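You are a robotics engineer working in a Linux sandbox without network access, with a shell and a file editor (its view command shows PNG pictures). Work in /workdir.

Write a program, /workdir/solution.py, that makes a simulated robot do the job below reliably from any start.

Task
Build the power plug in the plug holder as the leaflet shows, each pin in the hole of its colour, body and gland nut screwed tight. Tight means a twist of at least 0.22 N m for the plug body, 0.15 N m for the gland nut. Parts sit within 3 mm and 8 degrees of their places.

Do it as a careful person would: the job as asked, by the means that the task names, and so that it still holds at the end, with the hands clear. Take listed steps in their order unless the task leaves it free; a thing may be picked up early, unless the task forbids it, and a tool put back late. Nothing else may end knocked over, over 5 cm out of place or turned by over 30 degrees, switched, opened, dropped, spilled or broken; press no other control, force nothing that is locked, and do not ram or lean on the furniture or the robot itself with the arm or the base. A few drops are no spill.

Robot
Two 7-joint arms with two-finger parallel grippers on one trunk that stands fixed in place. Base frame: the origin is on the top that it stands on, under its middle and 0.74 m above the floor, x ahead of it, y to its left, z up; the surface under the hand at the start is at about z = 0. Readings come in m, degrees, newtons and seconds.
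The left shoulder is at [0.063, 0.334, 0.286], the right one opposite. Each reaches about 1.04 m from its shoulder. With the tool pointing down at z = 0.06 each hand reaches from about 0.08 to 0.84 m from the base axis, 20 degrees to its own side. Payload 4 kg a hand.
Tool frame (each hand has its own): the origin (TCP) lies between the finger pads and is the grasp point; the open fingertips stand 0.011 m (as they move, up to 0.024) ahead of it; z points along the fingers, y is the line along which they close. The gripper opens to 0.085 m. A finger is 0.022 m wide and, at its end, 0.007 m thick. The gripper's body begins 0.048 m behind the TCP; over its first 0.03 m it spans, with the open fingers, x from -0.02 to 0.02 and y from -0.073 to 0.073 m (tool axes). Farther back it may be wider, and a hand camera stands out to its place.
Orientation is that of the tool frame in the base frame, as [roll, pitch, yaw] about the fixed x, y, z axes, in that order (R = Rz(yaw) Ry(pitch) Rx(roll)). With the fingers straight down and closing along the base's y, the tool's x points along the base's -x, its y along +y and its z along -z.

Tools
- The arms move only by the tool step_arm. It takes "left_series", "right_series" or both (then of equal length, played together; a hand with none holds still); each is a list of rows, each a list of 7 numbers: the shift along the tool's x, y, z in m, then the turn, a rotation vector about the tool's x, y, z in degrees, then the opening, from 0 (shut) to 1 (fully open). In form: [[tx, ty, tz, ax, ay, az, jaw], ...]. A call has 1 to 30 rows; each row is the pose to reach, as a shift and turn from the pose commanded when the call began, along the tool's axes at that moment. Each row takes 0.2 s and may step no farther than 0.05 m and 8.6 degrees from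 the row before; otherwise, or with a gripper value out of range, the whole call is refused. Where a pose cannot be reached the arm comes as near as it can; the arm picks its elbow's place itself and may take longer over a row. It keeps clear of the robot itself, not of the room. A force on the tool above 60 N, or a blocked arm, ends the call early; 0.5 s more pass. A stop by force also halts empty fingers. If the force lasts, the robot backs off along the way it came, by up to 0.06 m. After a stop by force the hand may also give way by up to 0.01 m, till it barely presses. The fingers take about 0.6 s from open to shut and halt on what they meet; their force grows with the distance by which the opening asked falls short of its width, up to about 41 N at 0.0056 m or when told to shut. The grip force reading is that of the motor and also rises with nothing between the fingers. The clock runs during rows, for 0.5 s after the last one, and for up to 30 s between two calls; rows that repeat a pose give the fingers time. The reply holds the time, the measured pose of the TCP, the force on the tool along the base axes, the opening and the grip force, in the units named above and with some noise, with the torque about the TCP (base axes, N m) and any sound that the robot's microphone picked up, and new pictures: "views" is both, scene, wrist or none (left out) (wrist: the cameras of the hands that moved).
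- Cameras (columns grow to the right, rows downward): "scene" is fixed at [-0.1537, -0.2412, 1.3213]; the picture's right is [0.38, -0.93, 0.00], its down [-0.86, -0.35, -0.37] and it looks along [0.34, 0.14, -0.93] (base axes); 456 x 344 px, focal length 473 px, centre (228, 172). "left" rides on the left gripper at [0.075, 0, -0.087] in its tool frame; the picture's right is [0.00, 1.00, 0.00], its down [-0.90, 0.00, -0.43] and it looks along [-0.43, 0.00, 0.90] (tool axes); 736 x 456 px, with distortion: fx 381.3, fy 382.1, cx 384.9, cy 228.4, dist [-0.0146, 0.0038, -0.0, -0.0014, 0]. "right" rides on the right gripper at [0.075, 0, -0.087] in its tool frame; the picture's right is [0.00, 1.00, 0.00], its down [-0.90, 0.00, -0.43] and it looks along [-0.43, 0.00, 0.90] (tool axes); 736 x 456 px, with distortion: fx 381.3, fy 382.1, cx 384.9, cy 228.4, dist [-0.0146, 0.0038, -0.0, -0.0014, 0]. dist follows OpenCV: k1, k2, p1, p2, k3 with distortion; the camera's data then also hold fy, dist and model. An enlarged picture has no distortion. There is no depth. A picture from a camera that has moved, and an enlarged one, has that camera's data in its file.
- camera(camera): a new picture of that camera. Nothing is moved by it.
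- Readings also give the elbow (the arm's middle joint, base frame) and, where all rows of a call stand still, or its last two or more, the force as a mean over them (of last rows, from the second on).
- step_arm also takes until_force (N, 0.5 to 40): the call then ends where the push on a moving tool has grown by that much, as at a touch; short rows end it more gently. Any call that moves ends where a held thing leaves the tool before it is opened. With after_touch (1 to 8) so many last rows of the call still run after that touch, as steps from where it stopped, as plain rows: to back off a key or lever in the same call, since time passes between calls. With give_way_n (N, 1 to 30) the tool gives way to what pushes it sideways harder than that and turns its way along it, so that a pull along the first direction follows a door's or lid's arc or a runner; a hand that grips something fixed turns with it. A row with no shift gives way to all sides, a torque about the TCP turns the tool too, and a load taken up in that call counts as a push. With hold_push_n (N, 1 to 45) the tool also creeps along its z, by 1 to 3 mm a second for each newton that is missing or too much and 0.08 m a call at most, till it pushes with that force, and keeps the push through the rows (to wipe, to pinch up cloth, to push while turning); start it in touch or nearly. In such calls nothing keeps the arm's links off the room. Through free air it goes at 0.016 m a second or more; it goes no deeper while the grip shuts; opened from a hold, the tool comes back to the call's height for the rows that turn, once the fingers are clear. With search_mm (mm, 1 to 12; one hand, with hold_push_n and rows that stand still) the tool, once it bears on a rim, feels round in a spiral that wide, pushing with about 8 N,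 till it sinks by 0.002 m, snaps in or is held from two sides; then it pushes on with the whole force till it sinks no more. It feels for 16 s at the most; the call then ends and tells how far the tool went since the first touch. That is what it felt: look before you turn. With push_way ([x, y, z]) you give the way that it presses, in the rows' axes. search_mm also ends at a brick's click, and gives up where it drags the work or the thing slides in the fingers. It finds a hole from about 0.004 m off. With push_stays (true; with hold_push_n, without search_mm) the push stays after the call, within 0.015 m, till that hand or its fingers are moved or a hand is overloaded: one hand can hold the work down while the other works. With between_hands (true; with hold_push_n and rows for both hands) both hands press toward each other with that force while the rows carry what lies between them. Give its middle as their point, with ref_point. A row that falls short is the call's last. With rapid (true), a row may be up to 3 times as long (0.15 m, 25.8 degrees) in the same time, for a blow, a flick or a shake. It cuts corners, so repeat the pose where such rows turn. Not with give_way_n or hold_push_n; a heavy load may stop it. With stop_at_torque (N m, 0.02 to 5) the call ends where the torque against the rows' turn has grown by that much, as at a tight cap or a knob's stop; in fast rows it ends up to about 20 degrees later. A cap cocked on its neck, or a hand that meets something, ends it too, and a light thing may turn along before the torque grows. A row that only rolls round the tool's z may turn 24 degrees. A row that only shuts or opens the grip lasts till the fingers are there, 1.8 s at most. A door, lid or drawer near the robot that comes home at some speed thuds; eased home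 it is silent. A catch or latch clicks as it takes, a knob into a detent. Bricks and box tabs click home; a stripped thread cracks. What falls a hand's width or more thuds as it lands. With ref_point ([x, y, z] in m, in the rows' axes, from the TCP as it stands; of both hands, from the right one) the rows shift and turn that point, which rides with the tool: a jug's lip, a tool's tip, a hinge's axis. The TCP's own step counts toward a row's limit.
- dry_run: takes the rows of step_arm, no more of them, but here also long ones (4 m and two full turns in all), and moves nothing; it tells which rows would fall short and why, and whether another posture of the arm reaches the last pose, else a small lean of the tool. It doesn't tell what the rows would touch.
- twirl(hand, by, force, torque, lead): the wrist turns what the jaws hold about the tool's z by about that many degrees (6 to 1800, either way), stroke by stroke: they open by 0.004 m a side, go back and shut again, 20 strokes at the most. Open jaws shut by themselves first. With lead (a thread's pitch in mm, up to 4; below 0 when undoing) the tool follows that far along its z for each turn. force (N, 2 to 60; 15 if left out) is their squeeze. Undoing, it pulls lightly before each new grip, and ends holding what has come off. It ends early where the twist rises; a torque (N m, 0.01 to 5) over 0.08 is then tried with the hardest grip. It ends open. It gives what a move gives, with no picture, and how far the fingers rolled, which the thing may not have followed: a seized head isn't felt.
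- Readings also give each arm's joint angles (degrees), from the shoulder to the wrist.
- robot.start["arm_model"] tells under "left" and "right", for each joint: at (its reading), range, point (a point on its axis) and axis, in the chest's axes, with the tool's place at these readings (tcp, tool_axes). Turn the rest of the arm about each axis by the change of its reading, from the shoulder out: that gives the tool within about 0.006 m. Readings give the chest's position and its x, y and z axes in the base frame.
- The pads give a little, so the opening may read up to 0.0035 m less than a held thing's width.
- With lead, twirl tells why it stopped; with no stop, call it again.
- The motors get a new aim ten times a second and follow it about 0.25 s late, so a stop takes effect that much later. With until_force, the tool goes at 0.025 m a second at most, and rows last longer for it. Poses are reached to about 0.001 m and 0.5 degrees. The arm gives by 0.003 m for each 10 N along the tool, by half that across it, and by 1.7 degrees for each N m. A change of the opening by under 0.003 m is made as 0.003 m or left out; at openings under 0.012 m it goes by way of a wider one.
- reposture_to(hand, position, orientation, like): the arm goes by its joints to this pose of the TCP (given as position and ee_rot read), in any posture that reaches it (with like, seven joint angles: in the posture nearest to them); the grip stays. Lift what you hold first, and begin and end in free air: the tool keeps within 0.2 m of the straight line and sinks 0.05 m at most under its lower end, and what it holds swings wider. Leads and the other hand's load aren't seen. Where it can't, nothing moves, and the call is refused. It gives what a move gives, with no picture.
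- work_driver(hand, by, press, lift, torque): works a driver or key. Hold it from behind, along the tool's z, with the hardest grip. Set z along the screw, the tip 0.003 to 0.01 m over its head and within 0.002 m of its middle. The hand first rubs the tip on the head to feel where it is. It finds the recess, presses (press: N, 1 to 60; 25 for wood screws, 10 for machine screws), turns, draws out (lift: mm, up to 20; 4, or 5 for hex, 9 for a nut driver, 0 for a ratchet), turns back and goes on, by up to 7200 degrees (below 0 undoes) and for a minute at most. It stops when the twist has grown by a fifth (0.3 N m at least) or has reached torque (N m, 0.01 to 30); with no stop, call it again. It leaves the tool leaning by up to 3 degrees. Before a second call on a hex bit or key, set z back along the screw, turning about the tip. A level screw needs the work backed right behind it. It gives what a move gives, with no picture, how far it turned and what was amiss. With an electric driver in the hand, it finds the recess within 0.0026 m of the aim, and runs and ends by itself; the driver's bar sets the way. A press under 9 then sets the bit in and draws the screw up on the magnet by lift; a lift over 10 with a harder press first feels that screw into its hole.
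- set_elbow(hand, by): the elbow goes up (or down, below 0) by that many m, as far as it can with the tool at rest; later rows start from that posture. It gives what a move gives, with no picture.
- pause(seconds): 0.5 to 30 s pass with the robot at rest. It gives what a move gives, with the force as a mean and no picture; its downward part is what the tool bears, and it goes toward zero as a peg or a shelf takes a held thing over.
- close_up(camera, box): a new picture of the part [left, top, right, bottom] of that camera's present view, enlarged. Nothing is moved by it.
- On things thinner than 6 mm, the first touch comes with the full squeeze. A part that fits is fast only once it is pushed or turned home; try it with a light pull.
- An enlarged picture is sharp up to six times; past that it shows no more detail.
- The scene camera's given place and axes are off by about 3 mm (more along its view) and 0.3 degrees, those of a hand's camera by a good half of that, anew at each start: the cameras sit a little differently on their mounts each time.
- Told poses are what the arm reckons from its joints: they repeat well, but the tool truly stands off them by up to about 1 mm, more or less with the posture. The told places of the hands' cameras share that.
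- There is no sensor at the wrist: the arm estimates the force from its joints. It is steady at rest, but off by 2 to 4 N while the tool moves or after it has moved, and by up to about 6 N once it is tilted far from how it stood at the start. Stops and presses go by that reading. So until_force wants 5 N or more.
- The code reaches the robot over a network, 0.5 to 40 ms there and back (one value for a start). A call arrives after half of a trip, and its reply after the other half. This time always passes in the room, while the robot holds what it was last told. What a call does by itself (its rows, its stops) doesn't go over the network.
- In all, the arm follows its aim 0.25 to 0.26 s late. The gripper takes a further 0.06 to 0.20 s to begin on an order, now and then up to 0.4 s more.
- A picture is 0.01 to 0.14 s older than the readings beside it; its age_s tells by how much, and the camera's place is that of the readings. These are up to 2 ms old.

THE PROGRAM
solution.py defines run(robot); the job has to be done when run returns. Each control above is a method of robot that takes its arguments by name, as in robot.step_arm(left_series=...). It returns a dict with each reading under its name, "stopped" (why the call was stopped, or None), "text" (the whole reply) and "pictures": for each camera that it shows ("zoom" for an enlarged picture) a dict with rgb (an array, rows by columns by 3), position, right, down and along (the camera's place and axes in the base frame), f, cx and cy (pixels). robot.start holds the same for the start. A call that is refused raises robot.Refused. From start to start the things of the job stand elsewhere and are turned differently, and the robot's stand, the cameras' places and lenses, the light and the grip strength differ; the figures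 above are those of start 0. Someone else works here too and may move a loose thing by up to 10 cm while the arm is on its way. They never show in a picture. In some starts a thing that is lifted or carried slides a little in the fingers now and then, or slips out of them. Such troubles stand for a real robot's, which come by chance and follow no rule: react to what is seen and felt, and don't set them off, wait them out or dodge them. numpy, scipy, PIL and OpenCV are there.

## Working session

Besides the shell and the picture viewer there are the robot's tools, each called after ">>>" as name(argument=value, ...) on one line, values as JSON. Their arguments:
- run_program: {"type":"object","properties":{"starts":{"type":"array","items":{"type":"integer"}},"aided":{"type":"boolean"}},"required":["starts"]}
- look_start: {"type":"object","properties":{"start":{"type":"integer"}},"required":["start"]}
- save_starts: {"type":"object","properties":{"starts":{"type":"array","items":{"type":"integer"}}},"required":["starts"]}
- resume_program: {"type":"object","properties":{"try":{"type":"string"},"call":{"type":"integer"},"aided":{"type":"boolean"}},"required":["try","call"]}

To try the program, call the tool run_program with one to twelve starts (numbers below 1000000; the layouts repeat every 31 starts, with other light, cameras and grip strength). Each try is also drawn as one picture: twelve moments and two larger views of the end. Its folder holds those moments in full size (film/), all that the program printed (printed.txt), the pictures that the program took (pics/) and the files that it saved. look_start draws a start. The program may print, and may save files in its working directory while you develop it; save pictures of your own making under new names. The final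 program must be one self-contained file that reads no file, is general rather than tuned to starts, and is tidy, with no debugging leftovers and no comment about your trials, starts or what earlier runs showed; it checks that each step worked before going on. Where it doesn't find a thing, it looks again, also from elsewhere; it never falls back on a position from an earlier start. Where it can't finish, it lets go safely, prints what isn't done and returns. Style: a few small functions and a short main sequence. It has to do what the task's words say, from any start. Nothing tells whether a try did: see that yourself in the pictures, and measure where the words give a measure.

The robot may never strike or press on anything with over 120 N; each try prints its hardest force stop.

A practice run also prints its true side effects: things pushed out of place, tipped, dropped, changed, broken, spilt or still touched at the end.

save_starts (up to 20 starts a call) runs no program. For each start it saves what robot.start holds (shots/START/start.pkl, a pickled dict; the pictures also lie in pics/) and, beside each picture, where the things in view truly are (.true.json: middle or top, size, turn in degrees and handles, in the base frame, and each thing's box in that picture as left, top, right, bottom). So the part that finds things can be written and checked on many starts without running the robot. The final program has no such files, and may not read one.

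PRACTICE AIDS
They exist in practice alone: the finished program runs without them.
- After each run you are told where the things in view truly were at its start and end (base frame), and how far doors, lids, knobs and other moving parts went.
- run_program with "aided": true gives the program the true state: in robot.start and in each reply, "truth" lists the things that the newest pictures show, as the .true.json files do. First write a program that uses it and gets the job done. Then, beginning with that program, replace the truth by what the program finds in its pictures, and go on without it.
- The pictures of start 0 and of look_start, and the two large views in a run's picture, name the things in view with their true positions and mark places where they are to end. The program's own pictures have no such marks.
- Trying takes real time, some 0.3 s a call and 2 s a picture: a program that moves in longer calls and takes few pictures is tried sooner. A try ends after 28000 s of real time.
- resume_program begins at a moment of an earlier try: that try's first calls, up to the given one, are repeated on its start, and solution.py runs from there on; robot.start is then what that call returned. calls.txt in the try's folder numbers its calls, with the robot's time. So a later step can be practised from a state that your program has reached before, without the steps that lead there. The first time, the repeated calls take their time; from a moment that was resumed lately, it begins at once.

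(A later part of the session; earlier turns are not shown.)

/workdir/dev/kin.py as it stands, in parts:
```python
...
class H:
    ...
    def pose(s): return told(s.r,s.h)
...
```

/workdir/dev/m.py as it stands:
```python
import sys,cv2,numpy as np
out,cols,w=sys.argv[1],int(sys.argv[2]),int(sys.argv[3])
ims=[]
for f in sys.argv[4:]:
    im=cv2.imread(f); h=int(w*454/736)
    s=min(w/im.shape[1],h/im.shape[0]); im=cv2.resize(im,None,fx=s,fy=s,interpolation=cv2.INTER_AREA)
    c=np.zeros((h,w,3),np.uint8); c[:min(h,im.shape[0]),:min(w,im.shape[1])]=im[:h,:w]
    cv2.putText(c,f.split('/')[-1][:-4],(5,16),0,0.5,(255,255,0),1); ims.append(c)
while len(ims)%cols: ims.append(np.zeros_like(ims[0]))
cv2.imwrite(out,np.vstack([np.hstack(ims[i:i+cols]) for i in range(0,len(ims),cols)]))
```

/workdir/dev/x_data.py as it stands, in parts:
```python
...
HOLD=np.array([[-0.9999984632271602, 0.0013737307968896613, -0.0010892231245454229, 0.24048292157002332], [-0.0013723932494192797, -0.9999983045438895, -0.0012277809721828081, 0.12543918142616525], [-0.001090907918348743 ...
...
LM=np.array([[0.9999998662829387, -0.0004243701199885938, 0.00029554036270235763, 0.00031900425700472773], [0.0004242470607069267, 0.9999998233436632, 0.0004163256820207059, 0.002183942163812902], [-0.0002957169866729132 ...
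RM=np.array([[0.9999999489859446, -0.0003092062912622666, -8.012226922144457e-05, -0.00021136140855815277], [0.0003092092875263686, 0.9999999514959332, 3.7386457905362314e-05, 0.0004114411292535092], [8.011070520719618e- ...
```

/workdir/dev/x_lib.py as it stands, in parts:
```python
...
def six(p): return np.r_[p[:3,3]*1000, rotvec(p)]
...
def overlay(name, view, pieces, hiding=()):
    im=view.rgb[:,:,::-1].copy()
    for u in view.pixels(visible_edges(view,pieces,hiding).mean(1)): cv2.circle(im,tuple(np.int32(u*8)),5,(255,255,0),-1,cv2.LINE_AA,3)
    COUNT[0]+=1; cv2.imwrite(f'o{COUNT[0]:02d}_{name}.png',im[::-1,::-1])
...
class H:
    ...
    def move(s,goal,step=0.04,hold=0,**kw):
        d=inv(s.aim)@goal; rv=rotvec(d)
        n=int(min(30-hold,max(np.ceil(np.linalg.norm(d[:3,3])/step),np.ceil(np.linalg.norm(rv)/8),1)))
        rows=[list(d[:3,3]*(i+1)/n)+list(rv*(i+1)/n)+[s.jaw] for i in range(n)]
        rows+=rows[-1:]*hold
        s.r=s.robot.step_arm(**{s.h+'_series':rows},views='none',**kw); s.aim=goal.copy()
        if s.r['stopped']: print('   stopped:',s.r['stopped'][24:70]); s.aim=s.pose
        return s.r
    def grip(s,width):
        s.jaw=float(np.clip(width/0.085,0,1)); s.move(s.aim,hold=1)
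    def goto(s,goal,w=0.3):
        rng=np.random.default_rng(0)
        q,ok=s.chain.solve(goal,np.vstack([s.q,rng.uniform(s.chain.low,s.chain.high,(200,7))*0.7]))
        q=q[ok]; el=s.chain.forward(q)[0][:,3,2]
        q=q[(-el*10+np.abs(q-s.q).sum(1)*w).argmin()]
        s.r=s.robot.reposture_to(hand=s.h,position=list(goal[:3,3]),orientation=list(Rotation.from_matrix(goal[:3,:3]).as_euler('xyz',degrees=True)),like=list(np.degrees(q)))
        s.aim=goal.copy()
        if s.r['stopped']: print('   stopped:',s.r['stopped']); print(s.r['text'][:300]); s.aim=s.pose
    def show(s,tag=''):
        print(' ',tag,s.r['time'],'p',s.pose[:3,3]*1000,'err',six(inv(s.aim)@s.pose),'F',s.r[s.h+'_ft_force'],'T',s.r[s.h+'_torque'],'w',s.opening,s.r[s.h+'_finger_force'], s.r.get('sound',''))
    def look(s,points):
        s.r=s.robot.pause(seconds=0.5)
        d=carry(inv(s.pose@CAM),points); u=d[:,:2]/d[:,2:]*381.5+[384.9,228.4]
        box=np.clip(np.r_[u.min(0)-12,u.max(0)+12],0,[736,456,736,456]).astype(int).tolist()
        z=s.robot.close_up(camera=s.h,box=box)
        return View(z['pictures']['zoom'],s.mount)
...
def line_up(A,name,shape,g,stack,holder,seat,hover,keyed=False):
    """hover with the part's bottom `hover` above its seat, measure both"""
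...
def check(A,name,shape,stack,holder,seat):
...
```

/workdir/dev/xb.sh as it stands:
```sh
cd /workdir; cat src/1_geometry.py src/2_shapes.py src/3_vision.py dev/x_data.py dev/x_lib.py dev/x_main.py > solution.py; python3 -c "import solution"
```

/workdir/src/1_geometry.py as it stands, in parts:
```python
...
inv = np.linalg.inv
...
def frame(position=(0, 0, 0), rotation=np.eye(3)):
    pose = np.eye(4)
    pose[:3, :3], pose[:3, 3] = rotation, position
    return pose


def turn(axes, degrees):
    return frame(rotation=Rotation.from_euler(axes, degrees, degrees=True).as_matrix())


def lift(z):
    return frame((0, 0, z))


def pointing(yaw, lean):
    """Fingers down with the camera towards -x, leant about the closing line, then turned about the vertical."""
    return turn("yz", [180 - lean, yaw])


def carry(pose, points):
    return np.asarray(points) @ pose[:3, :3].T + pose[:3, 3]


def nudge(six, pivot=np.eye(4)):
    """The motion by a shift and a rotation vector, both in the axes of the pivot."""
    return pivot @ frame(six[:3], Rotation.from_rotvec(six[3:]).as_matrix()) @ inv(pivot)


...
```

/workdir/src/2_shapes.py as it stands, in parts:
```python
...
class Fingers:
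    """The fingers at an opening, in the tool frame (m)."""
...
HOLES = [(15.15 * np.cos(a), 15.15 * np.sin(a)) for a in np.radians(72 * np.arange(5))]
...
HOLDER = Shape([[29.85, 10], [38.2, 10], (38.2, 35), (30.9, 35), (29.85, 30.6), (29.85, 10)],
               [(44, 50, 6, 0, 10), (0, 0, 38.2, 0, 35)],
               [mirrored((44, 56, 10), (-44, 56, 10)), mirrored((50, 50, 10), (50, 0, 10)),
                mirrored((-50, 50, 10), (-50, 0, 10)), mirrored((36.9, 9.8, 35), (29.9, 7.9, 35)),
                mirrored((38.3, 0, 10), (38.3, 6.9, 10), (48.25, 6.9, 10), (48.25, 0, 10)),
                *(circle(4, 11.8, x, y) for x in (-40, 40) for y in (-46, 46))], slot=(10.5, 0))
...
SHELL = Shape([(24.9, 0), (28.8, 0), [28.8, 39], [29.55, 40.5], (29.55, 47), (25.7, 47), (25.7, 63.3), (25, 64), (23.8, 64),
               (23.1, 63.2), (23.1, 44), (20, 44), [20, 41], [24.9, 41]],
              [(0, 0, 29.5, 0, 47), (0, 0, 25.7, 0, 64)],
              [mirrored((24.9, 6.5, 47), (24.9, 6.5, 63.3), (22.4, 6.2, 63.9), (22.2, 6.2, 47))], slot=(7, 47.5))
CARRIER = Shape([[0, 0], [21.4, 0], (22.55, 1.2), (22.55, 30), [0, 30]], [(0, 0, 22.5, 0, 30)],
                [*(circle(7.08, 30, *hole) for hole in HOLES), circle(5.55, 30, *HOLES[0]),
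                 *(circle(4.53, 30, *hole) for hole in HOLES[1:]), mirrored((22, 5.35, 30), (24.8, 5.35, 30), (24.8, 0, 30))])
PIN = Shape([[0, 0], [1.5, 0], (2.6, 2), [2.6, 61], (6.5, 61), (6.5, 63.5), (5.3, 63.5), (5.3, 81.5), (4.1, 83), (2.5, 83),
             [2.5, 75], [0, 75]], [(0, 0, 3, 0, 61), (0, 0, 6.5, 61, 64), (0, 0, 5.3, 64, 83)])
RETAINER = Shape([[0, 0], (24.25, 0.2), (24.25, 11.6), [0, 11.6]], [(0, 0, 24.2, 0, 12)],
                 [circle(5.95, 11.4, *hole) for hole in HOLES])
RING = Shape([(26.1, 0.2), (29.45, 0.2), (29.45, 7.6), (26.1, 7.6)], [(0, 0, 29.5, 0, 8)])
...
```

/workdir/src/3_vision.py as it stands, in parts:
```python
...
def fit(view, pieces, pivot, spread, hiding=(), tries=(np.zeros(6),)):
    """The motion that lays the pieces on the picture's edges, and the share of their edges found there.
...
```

View /workdir/dev/a.png

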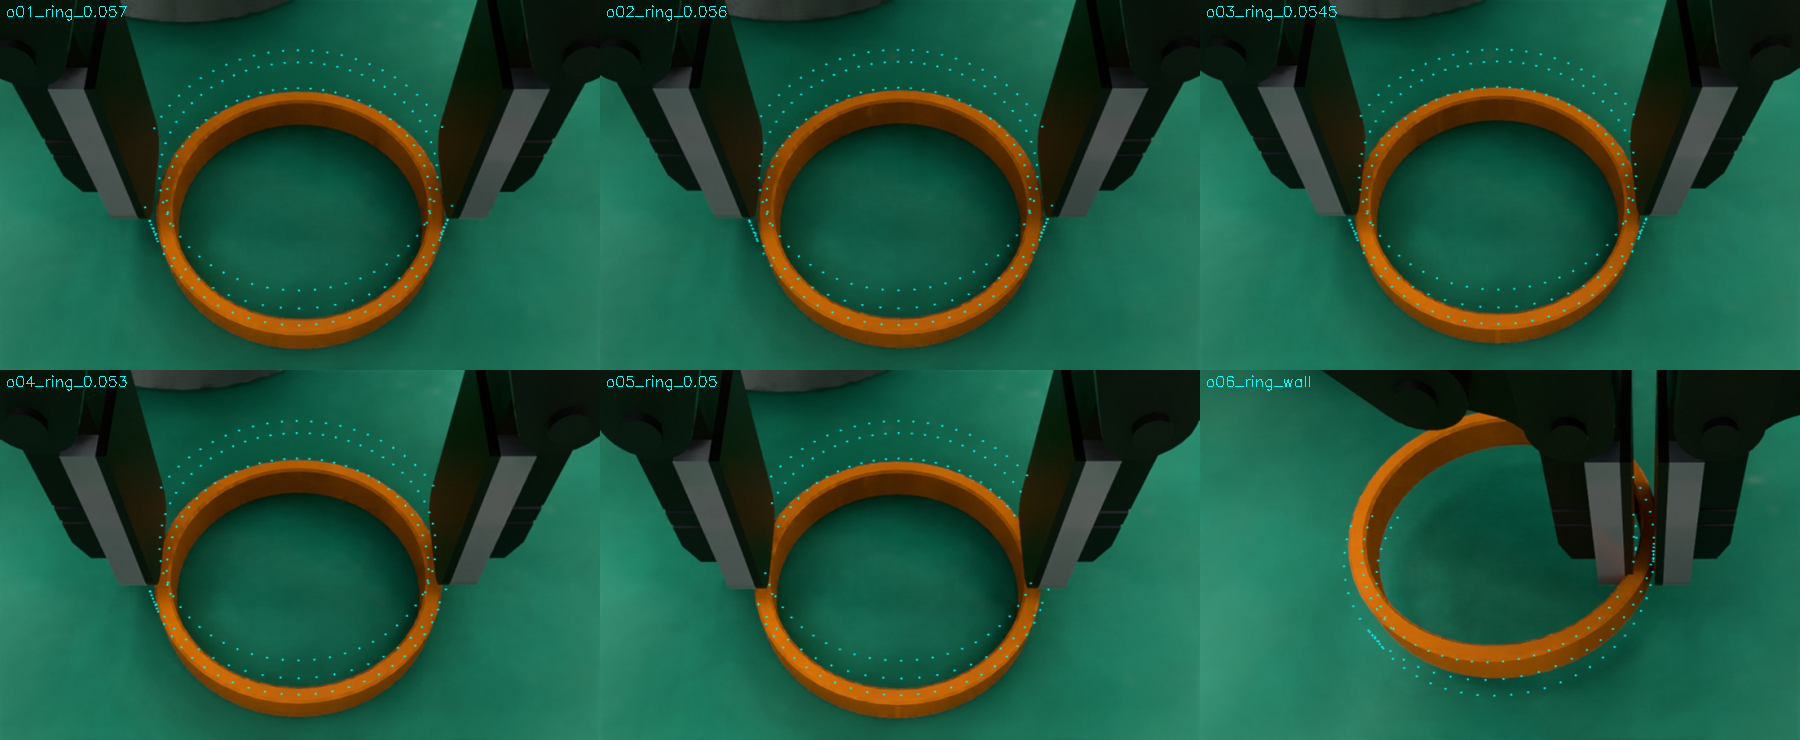

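```bash
cd /workdir && tail -1 runs/017_start0/calls.txt; cat > dev/x_main.py <<'EOF'
def run(robot):
    L=H(robot,'left'); R=H(robot,'right'); L.mount=LM; R.mount=RM
    holder=frame([-0.0025,0,0.0007])@HOLD; stack=list(zip([HOLDER,SHELL,CARRIER],[np.eye(4),lift(.01),lift(.054)]))+[(PIN,frame(np.r_[h,21.5]/1000)) for h in HOLES]+[(RETAINER,lift(.086))]
    p=frame([0.1061,0.0308,0.0122]); seat=lift(0.057); g=inv(p)@R.pose
    R.move(lift(0.12)@R.aim); R.show('up')
    g=turn('z',180)@g
    R.goto(lift(0.07)@holder@seat@g); R.show('carried')
    g,holder=line_up(R,'ring',RING,g,stack,holder,seat,0.06)
    R.move(lift(0.047)@holder@seat@g,until_force=6); R.show('in')
    held=R.pose@inv(g); v=R.look(carry(held,RING.hull*1.2)); overlay(f'ring_in',v,[(RING,held)],R.fingers+[(s,holder@p) for s,p in stack])
    R.grip(0.016); R.move(lift(0.03)@R.aim); R.grip(0.0535)
    top=lambda z: frame(holder[:3,3])@lift(z+Fingers(0.0535).tip)@pointing(180,0)
    R.move(top(0.125)); check(R,'ring',RING,stack,holder,seat)
    R.move(top(0.08)); R.move(top(0.058),until_force=10); R.show('pushed'); print(R.pose[2,3]-Fingers(R.opening).tip-holder[2,3]); print([k for k in R.r])
    R.move(top(0.125)); check(R,'ring',RING,stack,holder,seat)
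    R.move(lift(0.08)@R.aim); R.goto(frame([0.33,-0.5,0.35])@pointing(0,0))
    L.jaw=1
    c=np.array([0.317,0.335,0.03])
    L.goto(frame(c+[0,0,0.15])@pointing(155,0)); L.move(frame(c+[0,0,0.07])@pointing(155,0))
    print([t for t in robot.camera(camera='left')['truth'] if 'body' in t['name'] or 'ring' in t['name']])
EOF
sh dev/xb.sh
```

```text
261 318.4 s close_up
```

>>> resume_program(try="017_start0", call=261, aided=true)

```text
start 0: the program ran to its end; ended at 351 s after 24 calls; force stops 0; side effects: none; picture: runs/018_start0/film.png
truly, at the start (base frame, m): plug shell middle [0.262, 0.005, 0.032], turned 169.0 degrees; contact carrier middle [0.109, 0.142, 0.015], turned 171.0 degrees; green contact pin middle [0.23, -0.248, 0.049], turned -90.0 degrees; brown contact pin middle [0.23, -0.134, 0.048], turned -90.0 degrees; black contact pin middle [0.23, -0.286, 0.048], turned -90.0 degrees; grey contact pin middle [0.23, -0.172, 0.048], turned -90.0 degrees; blue contact pin middle [0.23, -0.21, 0.048], turned -90.0 degrees; pin retainer middle [0.408, 0.107, 0.006], turned -23.0 degrees; sealing ring middle [0.109, 0.029, 0.004], turned 86.0 degrees; clamping cage middle [0.447, -0.342, 0.012], turned -158.0 degrees; cable grommet middle [0.403, -0.171, 0.013], turned -177.0 degrees; plug body middle [0.317, 0.335, 0.03], turned 155.0 degrees; gland nut middle [0.103, -0.141, 0.017], turned -160.0 degrees; leaflet middle [0.594, 0.055, 0.133], turned -94.0 degrees; parts carton middle [0.605, -0.34, 0.075], turned -92.0 degrees
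truly, at the end (base frame, m): plug shell middle [0.238, 0.124, 0.042], turned -89.0 degrees; contact carrier middle [0.239, 0.124, 0.069], turned -90.0 degrees; green contact pin middle [0.225, 0.124, 0.062], turned -72.0 degrees; brown contact pin middle [0.235, 0.11, 0.063], turned -91.0 degrees; black contact pin middle [0.252, 0.115, 0.063], turned -88.0 degrees; grey contact pin middle [0.252, 0.133, 0.063], turned -90.0 degrees; blue contact pin middle [0.235, 0.138, 0.063], turned -90.0 degrees; pin retainer middle [0.239, 0.124, 0.092], turned -18.0 degrees; sealing ring middle [0.24, 0.123, 0.07], turned 84.0 degrees; clamping cage middle [0.447, -0.342, 0.012], turned -158.0 degrees; cable grommet middle [0.403, -0.171, 0.013], turned -177.0 degrees; plug body middle [0.342, 0.296, 0.03], turned 59.0 degrees; gland nut middle [0.103, -0.141, 0.017], turned -160.0 degrees; parts carton middle [0.605, 0.46, 0.075], turned -87.0 degrees; leaflet middle [0.594, 0.055, 0.133], turned -94.0 degrees; parts carton middle [0.605, -0.34, 0.075], turned -92.0 degrees
  up 319.6 p [106.4  57.2 158.9] err [-0.4 -0.2 -0.6  0.1  0.   0. ] F [0.5, 0.9, -0.4] T [-0.12, 0.09, -0.17] w 0.0053 38.0 
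  carried 321.4 p [238.6 151.4 154. ] err [ 0.04  0.14  0.34 -0.07 -0.06  0.08] F [-0.8, -1.7, 0.7] T [0.07, -0.08, 0.02] w 0.0053 38.2 
held ring [-2.47  0.3  -1.26 -0.1  -0.86  0.  ] 0.79
stack [-0.15 -0.04 -0.19  0.04  0.48  0.23] 0.64
  in 325.0 p [240.4 151.8 129.4] err [-0.02  0.15  0.53  0.07  0.1   0.  ] F [0.3, -0.6, 0.7] T [0.01, -0.04, 0.09] w 0.0048 37.9 
check ring [-0.12 -0.31 -0.24  0.07 -0.57  0.23] 0.55 0.35
   stopped: hand): the force on the tool changed by as muc
  pushed 334.0 p [238.1 125.9  92. ] err [ 0.  0.  0. -0. -0. -0.] F [1.1, -0.6, 0.5] T [0.09, 0.09, -0.04] w 0.0539 0.2 
0.07089028576918831
['stopped', 'text', 'time', 'left_position', 'left_ee_rot', 'left_ft_force', 'left_torque', 'left_opening', 'left_finger_force', 'left_joint angles', 'left_elbow', 'right_position', 'right_ee_rot', 'right_ft_force', 'right_torque', 'right_opening', 'right_finger_force', 'right_joint angles', 'right_elbow', "right joints allow a turn about the tool's z of", 'chest position', 'chest axes', 'stopped in row 1 (right hand)', 'truth', 'pictures']
check ring [-0.73  0.03  0.11  0.44 -2.45  0.33] 0.57 0.29
[{'name': 'sealing ring', 'centre': [0.24, 0.123, 0.07], 'size': [0.059, 0.059, 0.008], 'yaw': 84.0, 'tilt': 16, 'foot_top_z': [0.057, 0.084]}, {'name': 'plug body', 'centre': [0.338, 0.301, 0.029], 'size': [0.059, 0.059, 0.079], 'yaw': 66.0, 'tilt': 106, 'foot_top_z': [-0.02, 0.079]}]
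```

```bash
cd /workdir && python3 dev/m.py dev/a.png 2 736 runs/018_start0/o*.png; head -5 runs/018_start0/printed.txt
```

```text
  up 319.6 p [106.4  57.2 158.9] err [-0.4 -0.2 -0.6  0.1  0.   0. ] F [0.5, 0.9, -0.4] T [-0.12, 0.09, -0.17] w 0.0053 38.0 
  carried 321.4 p [238.6 151.4 154. ] err [ 0.04  0.14  0.34 -0.07 -0.06  0.08] F [-0.8, -1.7, 0.7] T [0.07, -0.08, 0.02] w 0.0053 38.2 
held ring [-2.47  0.3  -1.26 -0.1  -0.86  0.  ] 0.79
stack [-0.15 -0.04 -0.19  0.04  0.48  0.23] 0.64
  in 325.0 p [240.4 151.8 129.4] err [-0.02  0.15  0.53  0.07  0.1   0.  ] F [0.3, -0.6, 0.7] T [0.01, -0.04, 0.09] w 0.0048 37.9 
```

View /workdir/dev/a.png

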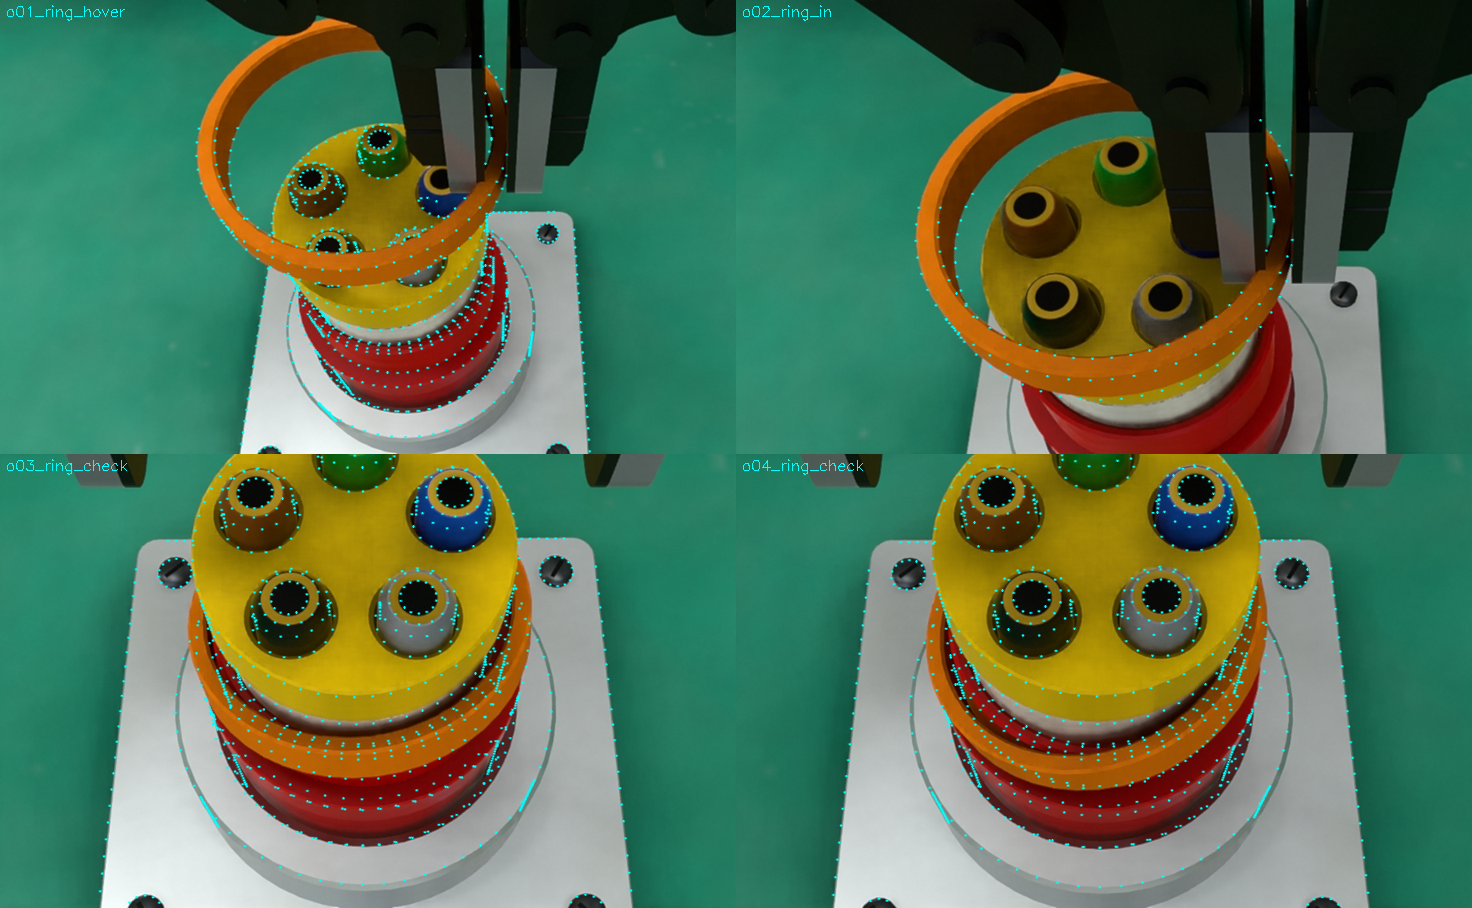

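```bash
cd /workdir && cat > dev/x_main.py <<'EOF'
def run(robot):
    L=H(robot,'left'); R=H(robot,'right'); L.mount=LM; R.mount=RM
    p=frame([0.1061,0.0292,0]); base=R.aim
    for w in (0.052,0.042,0.0):
        R.move(lift(Fingers(max(w,.02)).tip+0.0016-base[2,3])@base)
        R.jaw=w/0.085; R.move(R.aim,hold=2); low=R.aim
        for z in (0,0.002,0.005,0.012):
            R.move(lift(z)@low,step=0.002)
            v=R.look(carry(p,RING.hull*1.2)); overlay(f'ring_{w}_{z}',v,[(RING,p)],R.fingers); R.show(f'{w} {z}')
        R.move(low,step=0.004); R.grip(0.07)
EOF
sh dev/xb.sh
```

```text
(no output)
```

>>> resume_program(try="013_start0", call=190, aided=true)

```text
start 0: the program ran to its end; ended at 285 s after 48 calls; force stops 0; side effects: none; picture: runs/019_start0/film.png
truly, at the start (base frame, m): plug shell middle [0.262, 0.005, 0.032], turned 169.0 degrees; contact carrier middle [0.109, 0.142, 0.015], turned 171.0 degrees; green contact pin middle [0.23, -0.248, 0.049], turned -90.0 degrees; brown contact pin middle [0.23, -0.134, 0.048], turned -90.0 degrees; black contact pin middle [0.23, -0.286, 0.048], turned -90.0 degrees; grey contact pin middle [0.23, -0.172, 0.048], turned -90.0 degrees; blue contact pin middle [0.23, -0.21, 0.048], turned -90.0 degrees; pin retainer middle [0.408, 0.107, 0.006], turned -23.0 degrees; sealing ring middle [0.109, 0.029, 0.004], turned 86.0 degrees; clamping cage middle [0.447, -0.342, 0.012], turned -158.0 degrees; cable grommet middle [0.403, -0.171, 0.013], turned -177.0 degrees; plug body middle [0.317, 0.335, 0.03], turned 155.0 degrees; gland nut middle [0.103, -0.141, 0.017], turned -160.0 degrees; leaflet middle [0.594, 0.055, 0.133], turned -94.0 degrees; parts carton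 middle [0.605, -0.34, 0.075], turned -92.0 degrees
truly, at the end (base frame, m): plug shell middle [0.238, 0.125, 0.042], turned -90.0 degrees; contact carrier middle [0.239, 0.125, 0.069], turned -91.0 degrees; pin retainer middle [0.239, 0.125, 0.092], turned -18.0 degrees; sealing ring middle [0.108, 0.028, 0.004], turned 83.0 degrees; clamping cage middle [0.447, -0.342, 0.012], turned -158.0 degrees; cable grommet middle [0.403, -0.171, 0.013], turned -177.0 degrees; plug body middle [0.317, 0.335, 0.03], turned 155.0 degrees; gland nut middle [0.103, -0.141, 0.017], turned -160.0 degrees; parts carton middle [0.605, 0.46, 0.075], turned -87.0 degrees
  0.052 0 248.2 p [106.1  29.6  21.8] err [-0.5  -0.7   0.26 -0.1  -0.    0.  ] F [-0.6, -2.2, 0.4] T [0.19, 0.02, -0.02] w 0.0508 0.5 
  0.052 0.002 250.1 p [106.3  29.6  23.9] err [-0.3  -0.7   0.16 -0.1  -0.    0.  ] F [-0.1, -2.1, 0.7] T [0.18, 0.13, 0.05] w 0.0508 0.9 
  0.052 0.005 252.2 p [106.   29.7  27.3] err [-0.6  -0.8  -0.24 -0.1  -0.    0.  ] F [0.2, -1.1, 1.5] T [0.04, 0.2, 0.04] w 0.0513 0.4 
  0.052 0.012 254.6 p [105.9  29.   33.7] err [-0.7  -0.1   0.37 -0.1  -0.    0.  ] F [-0.2, -1.1, -0.3] T [0.09, 0.05, 0.06] w 0.0504 0.1 
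  0.042 0 261.9 p [106.3  29.1  23.6] err [-0.3  -0.2   0.12 -0.1  -0.    0.  ] F [-0.3, 1.7, 2.1] T [-0.27, -0.06, 0.0] w 0.0431 1.1 
  0.042 0.002 263.8 p [106.3  29.1  25.7] err [-0.3  -0.2   0.02 -0.1  -0.    0.  ] F [0.2, 0.7, 1.1] T [-0.17, -0.04, 0.01] w 0.0431 1.2 
  0.042 0.005 265.8 p [106.4  29.5  30.4] err [-0.2  -0.6  -1.68 -0.    0.    0.  ] F [0.4, -2.4, 5.1] T [0.15, 0.05, 0.03] w 0.0425 0.1 
  0.042 0.012 268.3 p [106.2  28.7  35.4] err [-0.4   0.2   0.32 -0.1  -0.    0.  ] F [1.3, -1.2, -1.1] T [0.14, 0.2, -0.04] w 0.0425 0.0 
  0.0 0 276.3 p [106.   29.2  26.6] err [-0.6  -0.3  -0.96  0.2   0.    0.  ] F [0.2, -2.5, 2.3] T [0.26, 0.1, 0.07] w 0.0268 40.7 
  0.0 0.002 278.1 p [106.1  29.2  27.6] err [-0.5  -0.3   0.04  0.1   0.    0.  ] F [0.1, -2.3, -0.3] T [0.2, 0.01, 0.01] w 0.0268 40.1 
  0.0 0.005 280.2 p [106.1  29.2  30.1] err [-0.5  -0.3   0.54  0.1   0.    0.  ] F [-0.8, -1.4, -0.2] T [0.12, -0.15, -0.06] w 0.0268 40.5 
  0.0 0.012 282.6 p [105.9  28.9  38. ] err [-0.7   0.   -0.36  0.1   0.    0.  ] F [-0.6, 0.6, 0.7] T [-0.21, -0.09, -0.1] w 0.0268 41.0
```

```bash
cd /workdir && python3 dev/m.py dev/a.png 4 490 runs/019_start0/o*.png
```

```text
(no output)
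```

View /workdir/dev/a.png

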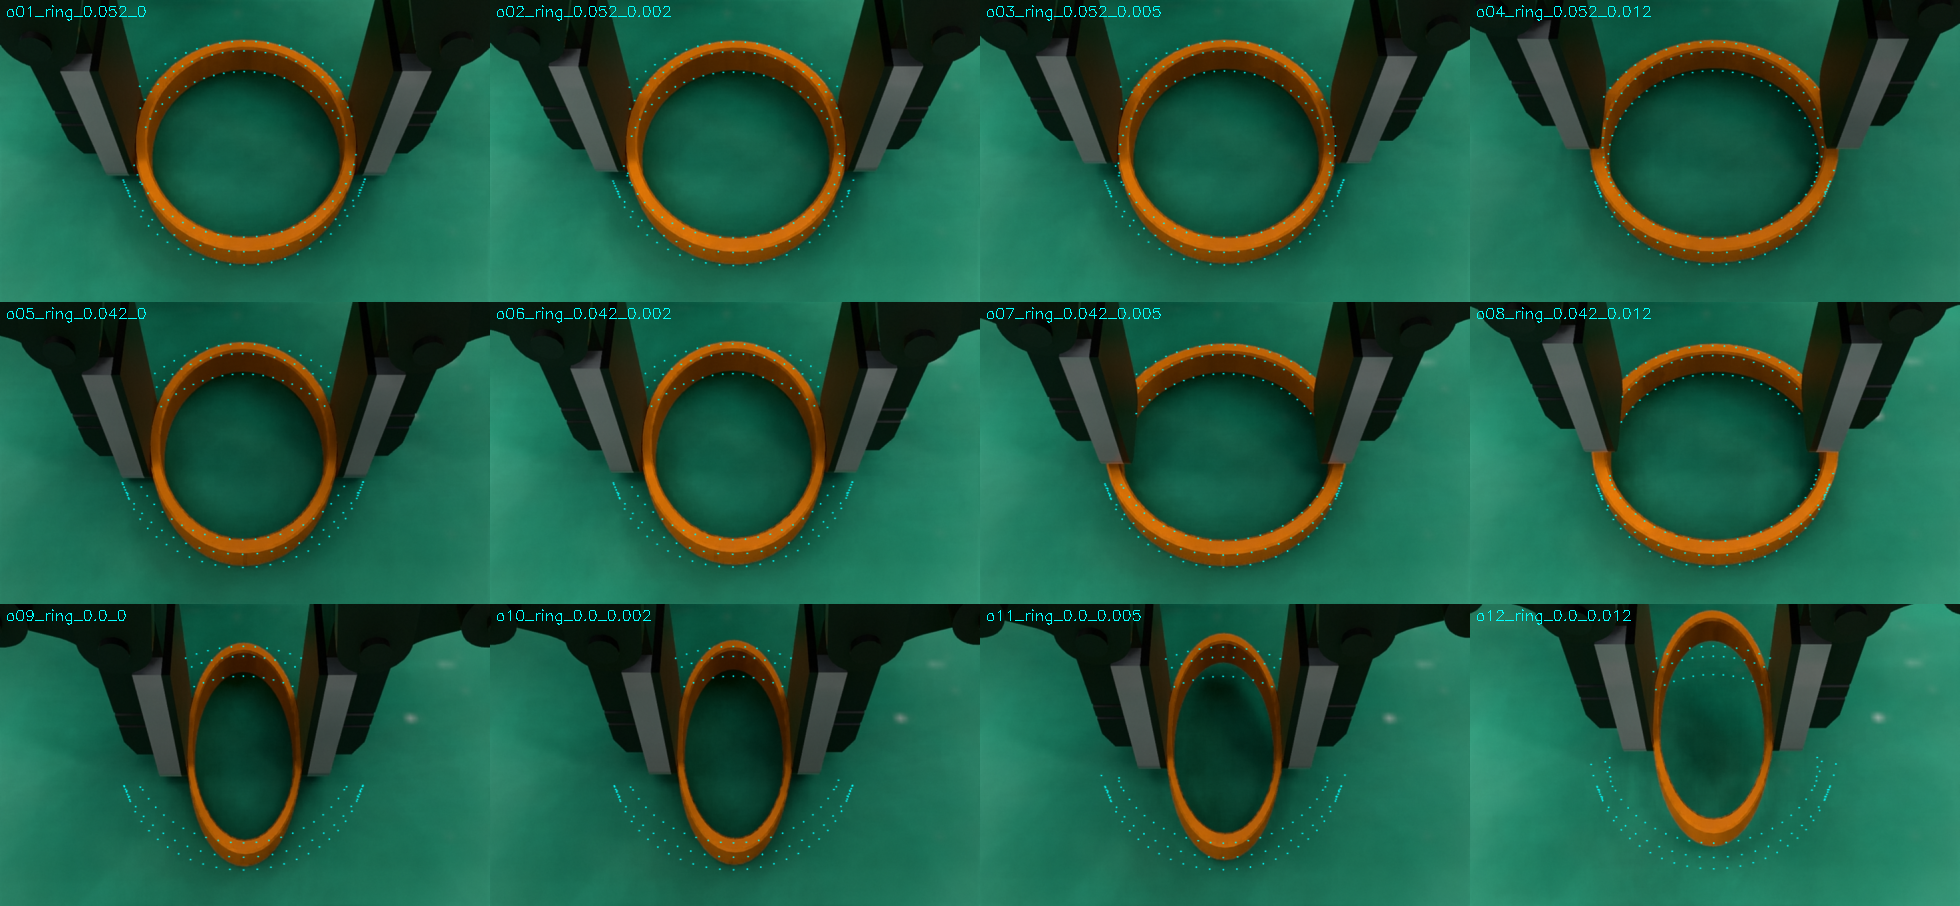

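```bash
cd /workdir && sed -n 262,275p runs/018_start0/calls.txt; python3 -c "import mujoco" ; cat >> dev/x_lib.py <<'EOF'
def tell(A,*names):
    print([(t['name'][:9],t['centre'],t['tilt'],t['yaw']) for t in A.robot.camera(camera='scene')['truth']+A.robot.camera(camera=A.h)['truth'] if any(n in t['name'] for n in names)])
def full_stack(): return list(zip([HOLDER,SHELL,CARRIER],[np.eye(4),lift(.01),lift(.054)]))+[(PIN,frame(np.r_[h,21.5]/1000)) for h in HOLES]+[(RETAINER,lift(.086))]
def settle(A,goal,tol=0.00025):
    for k in range(4):
        A.r=A.robot.reposture_to(hand=A.h,position=list(goal[:3,3]),orientation=list(Rotation.from_matrix(goal[:3,:3]).as_euler('xyz',degrees=True)),like=list(np.degrees(A.q))); A.aim=goal
        A.show('settle')
        if np.linalg.norm((A.pose-goal)[:2,3])<tol: break
EOF
cat > dev/x_main.py <<'EOF'
def run(robot):
    L=H(robot,'left'); R=H(robot,'right'); L.mount=LM; R.mount=RM
    holder=frame([-0.0025,0,0.0007])@HOLD; stack=full_stack()
    g=inv(frame([0.2380,0.1253,0.104]))@frame([0.2404,0.1518,0.1294])@pointing(180,0); held=R.pose@inv(g)
    v=R.look(np.vstack([carry(held,RING.hull),carry(holder@lift(.035),RING.hull*1.3)])); below=[(s,holder@p) for s,p in stack]
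    m,sc=fit(v,[(RING,held)],R.pose,[1.5,0.5,1.5,0.3,2,.01],R.fingers+below); held=m@held; print('ring',six(inv(R.pose)@held),sc)
    m2,sc=fit(v,below[:1],holder,[2,2,0.7,0.2,0.2,1],R.fingers+[(RING,held)]+below[1:]); holder=m2@holder; print('holder',six(holder),sc); below=[(s,holder@p) for s,p in stack]
    for k,nm in ((1,'shell'),(2,'carrier'),(8,'retainer')):
        m2,sc=fit(v,below[k:k+1],below[k][1],[1,1,0.1,0.1,0.1,1],R.fingers+[(RING,held)]+below[:k]+below[k+1:]); below[k]=(below[k][0],m2@below[k][1]); print(nm,six(inv(holder)@below[k][1]),sc)
    overlay('r',v,below+[(RING,held)],R.fingers)
    x=(inv(R.pose)@held)[0,3]; c=below[1][1][:3,3]
    goal=frame([c[0],c[1],0.1294])@pointing(180,0)@frame([-x,-0.02655,0]); print(six(goal),six(R.pose))
    R.move(lift(0.004)@goal); settle(R,goal)
    R.grip(0.014); R.move(lift(0.03)@R.aim); tell(R,'ring','shell')
EOF
sh dev/xb.sh
```

```text
262 319.6 s step_arm
263 321.4 s reposture_to
264 322.2 s step_arm
265 323.2 s pause
266 323.3 s close_up
267 325.0 s step_arm
268 326.0 s pause
269 326.1 s close_up
270 327.2 s step_arm
271 328.0 s step_arm
272 329.3 s step_arm
273 330.1 s step_arm
274 331.1 s pause
275 331.1 s close_up
```

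>>> resume_program(try="018_start0", call=266, aided=true)

```text
start 0: the program ran to its end; ended at 329 s after 8 calls; force stops 0; side effects: none; picture: runs/020_start0/film.png
truly, at the start (base frame, m): plug shell middle [0.262, 0.005, 0.032], turned 169.0 degrees; contact carrier middle [0.109, 0.142, 0.015], turned 171.0 degrees; green contact pin middle [0.23, -0.248, 0.049], turned -90.0 degrees; brown contact pin middle [0.23, -0.134, 0.048], turned -90.0 degrees; black contact pin middle [0.23, -0.286, 0.048], turned -90.0 degrees; grey contact pin middle [0.23, -0.172, 0.048], turned -90.0 degrees; blue contact pin middle [0.23, -0.21, 0.048], turned -90.0 degrees; pin retainer middle [0.408, 0.107, 0.006], turned -23.0 degrees; sealing ring middle [0.109, 0.029, 0.004], turned 86.0 degrees; clamping cage middle [0.447, -0.342, 0.012], turned -158.0 degrees; cable grommet middle [0.403, -0.171, 0.013], turned -177.0 degrees; plug body middle [0.317, 0.335, 0.03], turned 155.0 degrees; gland nut middle [0.103, -0.141, 0.017], turned -160.0 degrees; leaflet middle [0.594, 0.055, 0.133], turned -94.0 degrees; parts carton middle [0.605, -0.34, 0.075], turned -92.0 degrees
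truly, at the end (base frame, m): plug shell middle [0.238, 0.124, 0.042], turned -90.0 degrees; contact carrier middle [0.239, 0.124, 0.069], turned -91.0 degrees; green contact pin middle [0.225, 0.124, 0.062], turned -73.0 degrees; brown contact pin middle [0.235, 0.109, 0.063], turned -92.0 degrees; black contact pin middle [0.252, 0.115, 0.063], turned -89.0 degrees; grey contact pin middle [0.252, 0.132, 0.063], turned -91.0 degrees; blue contact pin middle [0.235, 0.138, 0.063], turned -90.0 degrees; pin retainer middle [0.24, 0.123, 0.092], turned -18.0 degrees; sealing ring middle [0.24, 0.123, 0.071], turned 78.0 degrees; clamping cage middle [0.447, -0.342, 0.012], turned -158.0 degrees; cable grommet middle [0.403, -0.171, 0.013], turned -177.0 degrees; plug body middle [0.317, 0.335, 0.03], turned 155.0 degrees; gland nut middle [0.103, -0.141, 0.017], turned -160.0 degrees; leaflet middle [0.594, 0.055, 0.133], turned -94.0 degrees; parts carton middle [0.605, 0.46, 0.075], turned -87.0 degrees
ring [ -3.44  26.54  24.77 179.93   0.     1.45] 0.7494991524309265
holder [ 238.19  125.17    0.92    0.13    0.1  -179.93] 0.7908863851343126
shell [ 1.06 -0.25 10.01 -0.    0.05  0.  ] 0.4725464181655848
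carrier [-0.  0. 54. -0. -0.  0.] 0.0
retainer [ 1.39 -0.43 86.    0.01  0.01  0.27] 0.7337326747033229
[ 240.56  151.96  129.4  -180.      0.      0.  ] [ 238.6   151.3   144.6  -179.9     0.63   -0.  ]
  settle 326.5 p [240.6 152.2 129.1] err [ 0.04 -0.24  0.3   0.1  -0.   -0.1 ] F [0.6, -0.6, 1.6] T [-0.01, 0.11, 0.06] w 0.0048 38.0 
[('plug shel', [0.238, 0.124, 0.042], 0, -90.0), ('sealing r', [0.24, 0.123, 0.071], 17, 78.0), ('plug shel', [0.238, 0.124, 0.042], 0, -90.0), ('sealing r', [0.24, 0.123, 0.071], 17, 78.0)]
```

```bash
cd /workdir && python3 -c "import mujoco; print(mujoco.__version__)" 2>&1 | tail -1; ls runs | tail -1
```

```text
3.10.0
020_start0
```

```bash
cd /workdir && cat > dev/x_main.py <<'EOF'
def run(robot):
    import glob
    n=len(glob.glob('/workdir/runs/*'))-BASE
    dy,roll=TRIALS[max(0,n)%len(TRIALS)]; print('trial',n,dy,roll)
    R=H(robot,'right'); R.mount=RM
    goal=frame([0.24056,0.15196+dy/1000,0.1294+abs(roll)*0.0001])@pointing(180,0)
    goal=nudge(np.r_[0,0,0,np.radians(roll),0,0],goal@frame([0,0,0.022]))@goal
    R.move(lift(0.004)@goal); settle(R,goal)
    R.grip(0.014); R.move(lift(0.03)@R.aim); tell(R,'ring')
TRIALS=[(1.0,0),(2.0,0),(0,0),(0,0)]
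EOF
echo "BASE=$(ls runs | wc -l)" >> dev/x_main.py; sh dev/xb.sh
```

```text
(no output)
```

>>> resume_program(try="018_start0", call=266, aided=true)

```text
start 0: the program ran to its end; ended at 329 s after 9 calls; force stops 0; side effects: none; picture: runs/021_start0/film.png
truly, at the start (base frame, m): plug shell middle [0.262, 0.005, 0.032], turned 169.0 degrees; contact carrier middle [0.109, 0.142, 0.015], turned 171.0 degrees; green contact pin middle [0.23, -0.248, 0.049], turned -90.0 degrees; brown contact pin middle [0.23, -0.134, 0.048], turned -90.0 degrees; black contact pin middle [0.23, -0.286, 0.048], turned -90.0 degrees; grey contact pin middle [0.23, -0.172, 0.048], turned -90.0 degrees; blue contact pin middle [0.23, -0.21, 0.048], turned -90.0 degrees; pin retainer middle [0.408, 0.107, 0.006], turned -23.0 degrees; sealing ring middle [0.109, 0.029, 0.004], turned 86.0 degrees; clamping cage middle [0.447, -0.342, 0.012], turned -158.0 degrees; cable grommet middle [0.403, -0.171, 0.013], turned -177.0 degrees; plug body middle [0.317, 0.335, 0.03], turned 155.0 degrees; gland nut middle [0.103, -0.141, 0.017], turned -160.0 degrees; leaflet middle [0.594, 0.055, 0.133], turned -94.0 degrees; parts carton middle [0.605, -0.34, 0.075], turned -92.0 degrees
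truly, at the end (base frame, m): plug shell middle [0.238, 0.124, 0.042], turned -90.0 degrees; contact carrier middle [0.239, 0.124, 0.069], turned -91.0 degrees; green contact pin middle [0.225, 0.124, 0.062], turned -73.0 degrees; brown contact pin middle [0.235, 0.109, 0.063], turned -92.0 degrees; black contact pin middle [0.252, 0.114, 0.063], turned -90.0 degrees; grey contact pin middle [0.252, 0.132, 0.063], turned -92.0 degrees; blue contact pin middle [0.235, 0.138, 0.063], turned -91.0 degrees; pin retainer middle [0.24, 0.124, 0.092], turned -19.0 degrees; sealing ring middle [0.24, 0.123, 0.072], turned 77.0 degrees; clamping cage middle [0.447, -0.342, 0.012], turned -158.0 degrees; cable grommet middle [0.403, -0.171, 0.013], turned -177.0 degrees; plug body middle [0.317, 0.335, 0.03], turned 155.0 degrees; gland nut middle [0.103, -0.141, 0.017], turned -160.0 degrees; leaflet middle [0.594, 0.055, 0.133], turned -94.0 degrees; parts carton middle [0.605, 0.46, 0.075], turned -87.0 degrees
trial 1 2.0 0
  settle 324.8 p [241.  153.8 129.6] err [ 0.44  0.16 -0.2   0.1  -0.   -0.1 ] F [0.7, -1.8, 1.5] T [0.21, -0.02, -0.03] w 0.0048 38.0 
  settle 325.5 p [240.9 153.8 129.7] err [ 0.34  0.16 -0.3   0.1  -0.   -0.1 ] F [0.7, -1.9, 1.4] T [0.23, -0.03, -0.04] w 0.0048 38.3 
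  settle 326.3 p [240.9 153.9 129.7] err [ 0.34  0.06 -0.3   0.1  -0.   -0.1 ] F [0.6, -1.9, 1.5] T [0.21, 0.0, -0.05] w 0.0048 38.3 
  settle 327.0 p [241.  153.8 129.7] err [ 0.44  0.16 -0.3   0.1  -0.   -0.1 ] F [0.7, -1.8, 1.4] T [0.19, 0.01, -0.03] w 0.0048 38.1 
[('sealing r', [0.24, 0.123, 0.072], 19, 77.0), ('sealing r', [0.24, 0.123, 0.072], 19, 77.0)]
```

```bash
cd /workdir && tail -1 runs/020_start0/calls.txt; cat > dev/x_main.py <<'EOF'
def run(robot):
    R=H(robot,'right'); R.mount=RM
    holder=frame([0.2375,0.1252,0.0009])@turn('z',180); stack=full_stack(); below=[(s,holder@p) for s,p in stack]
    W=0.0545; R.grip(W)
    top=lambda y,z: frame([0.2372,0.1252+y/1000,z/1000+0.0008+Fingers(W).tip])@pointing(180,0)
    def snap(n):
        v=R.look(carry(holder@lift(.07),RING.hull*1.3)); overlay(n,v,below[8:],R.fingers); R.show(n); print('tip z',(R.pose[2,3]-Fingers(R.opening).tip)*1000-0.8); tell(R,'ring')
    R.move(top(0,110)); R.move(top(0,88)); R.move(top(-3.4,88),hold=1); snap('side')
    R.move(top(-3.4,78),until_force=5,step=0.002); snap('touch')
    R.move(frame([0,0.002,0])@R.aim,step=0.001,hold_push_n=4); R.aim=R.pose; snap('drag')
    R.move(frame([0,0.002,0])@R.aim,step=0.001,hold_push_n=4); R.aim=R.pose; snap('drag2')
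EOF
sh dev/xb.sh
```

```text
274 328.6 s camera
```

>>> resume_program(try="020_start0", call=274, aided=true)

```text
start 0: the program ran to its end; ended at 341 s after 23 calls; force stops 0; side effects: none; picture: runs/022_start0/film.png
truly, at the start (base frame, m): plug shell middle [0.262, 0.005, 0.032], turned 169.0 degrees; contact carrier middle [0.109, 0.142, 0.015], turned 171.0 degrees; green contact pin middle [0.23, -0.248, 0.049], turned -90.0 degrees; brown contact pin middle [0.23, -0.134, 0.048], turned -90.0 degrees; black contact pin middle [0.23, -0.286, 0.048], turned -90.0 degrees; grey contact pin middle [0.23, -0.172, 0.048], turned -90.0 degrees; blue contact pin middle [0.23, -0.21, 0.048], turned -90.0 degrees; pin retainer middle [0.408, 0.107, 0.006], turned -23.0 degrees; sealing ring middle [0.109, 0.029, 0.004], turned 86.0 degrees; clamping cage middle [0.447, -0.342, 0.012], turned -158.0 degrees; cable grommet middle [0.403, -0.171, 0.013], turned -177.0 degrees; plug body middle [0.317, 0.335, 0.03], turned 155.0 degrees; gland nut middle [0.103, -0.141, 0.017], turned -160.0 degrees; leaflet middle [0.594, 0.055, 0.133], turned -94.0 degrees; parts carton middle [0.605, -0.34, 0.075], turned -92.0 degrees
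truly, at the end (base frame, m): plug shell middle [0.238, 0.124, 0.042], turned -91.0 degrees; contact carrier middle [0.239, 0.124, 0.069], turned -91.0 degrees; green contact pin middle [0.225, 0.124, 0.062], turned -73.0 degrees; brown contact pin middle [0.235, 0.109, 0.063], turned -92.0 degrees; black contact pin middle [0.252, 0.114, 0.063], turned -90.0 degrees; grey contact pin middle [0.252, 0.132, 0.063], turned -92.0 degrees; blue contact pin middle [0.236, 0.138, 0.063], turned -91.0 degrees; pin retainer middle [0.24, 0.123, 0.092], turned -19.0 degrees; sealing ring middle [0.24, 0.124, 0.071], turned 79.0 degrees; clamping cage middle [0.447, -0.342, 0.012], turned -158.0 degrees; cable grommet middle [0.403, -0.171, 0.013], turned -177.0 degrees; plug body middle [0.317, 0.335, 0.03], turned 155.0 degrees; gland nut middle [0.103, -0.141, 0.017], turned -160.0 degrees; leaflet middle [0.594, 0.055, 0.133], turned -94.0 degrees; parts carton middle [0.605, 0.46, 0.075], turned -87.0 degrees
  side 333.4 p [237.  121.9 108.6] err [-0.2  -0.1   0.17  0.1  -0.   -0.1 ] F [-0.8, 0.1, -0.3] T [0.0, -0.17, -0.06] w 0.0539 0.1 
tip z 87.70794430450357
[('sealing r', [0.24, 0.123, 0.071], 17, 78.0), ('sealing r', [0.24, 0.123, 0.071], 17, 78.0)]
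   stopped: hand): the force on the tool changed by as muc
  touch 336.5 p [236.9 122.1 101.8] err [-0.2  0.5 -0.3 -0.   0.1 -0. ] F [1.5, 1.9, 1.7] T [0.14, 0.19, -0.06] w 0.0543 1.7 
tip z 80.98912636936753
[('sealing r', [0.239, 0.123, 0.071], 15, 79.0), ('sealing r', [0.239, 0.123, 0.071], 15, 79.0)]
  drag 338.8 p [237.1 123.8 100.1] err [ 0.  -0.3  0.6  0.  -0.  -0. ] F [1.0, 0.4, 3.6] T [0.18, 0.08, -0.07] w 0.0543 1.3 
tip z 79.28912636936752
[('sealing r', [0.24, 0.124, 0.071], 14, 79.0), ('sealing r', [0.24, 0.124, 0.071], 14, 79.0)]
  drag2 341.2 p [237.5 125.8  99.3] err [ 0.3 -0.2 -0.3  0.   0.  -0. ] F [0.1, -2.0, 2.0] T [0.34, -0.03, -0.09] w 0.0539 0.0 
tip z 78.40794430450357
[('sealing r', [0.24, 0.124, 0.071], 14, 79.0), ('sealing r', [0.24, 0.124, 0.071], 14, 79.0)]
```

```bash
cd /workdir && python3 dev/m.py dev/a.png 4 490 runs/022_start0/o*.png
```

```text
(no output)
```

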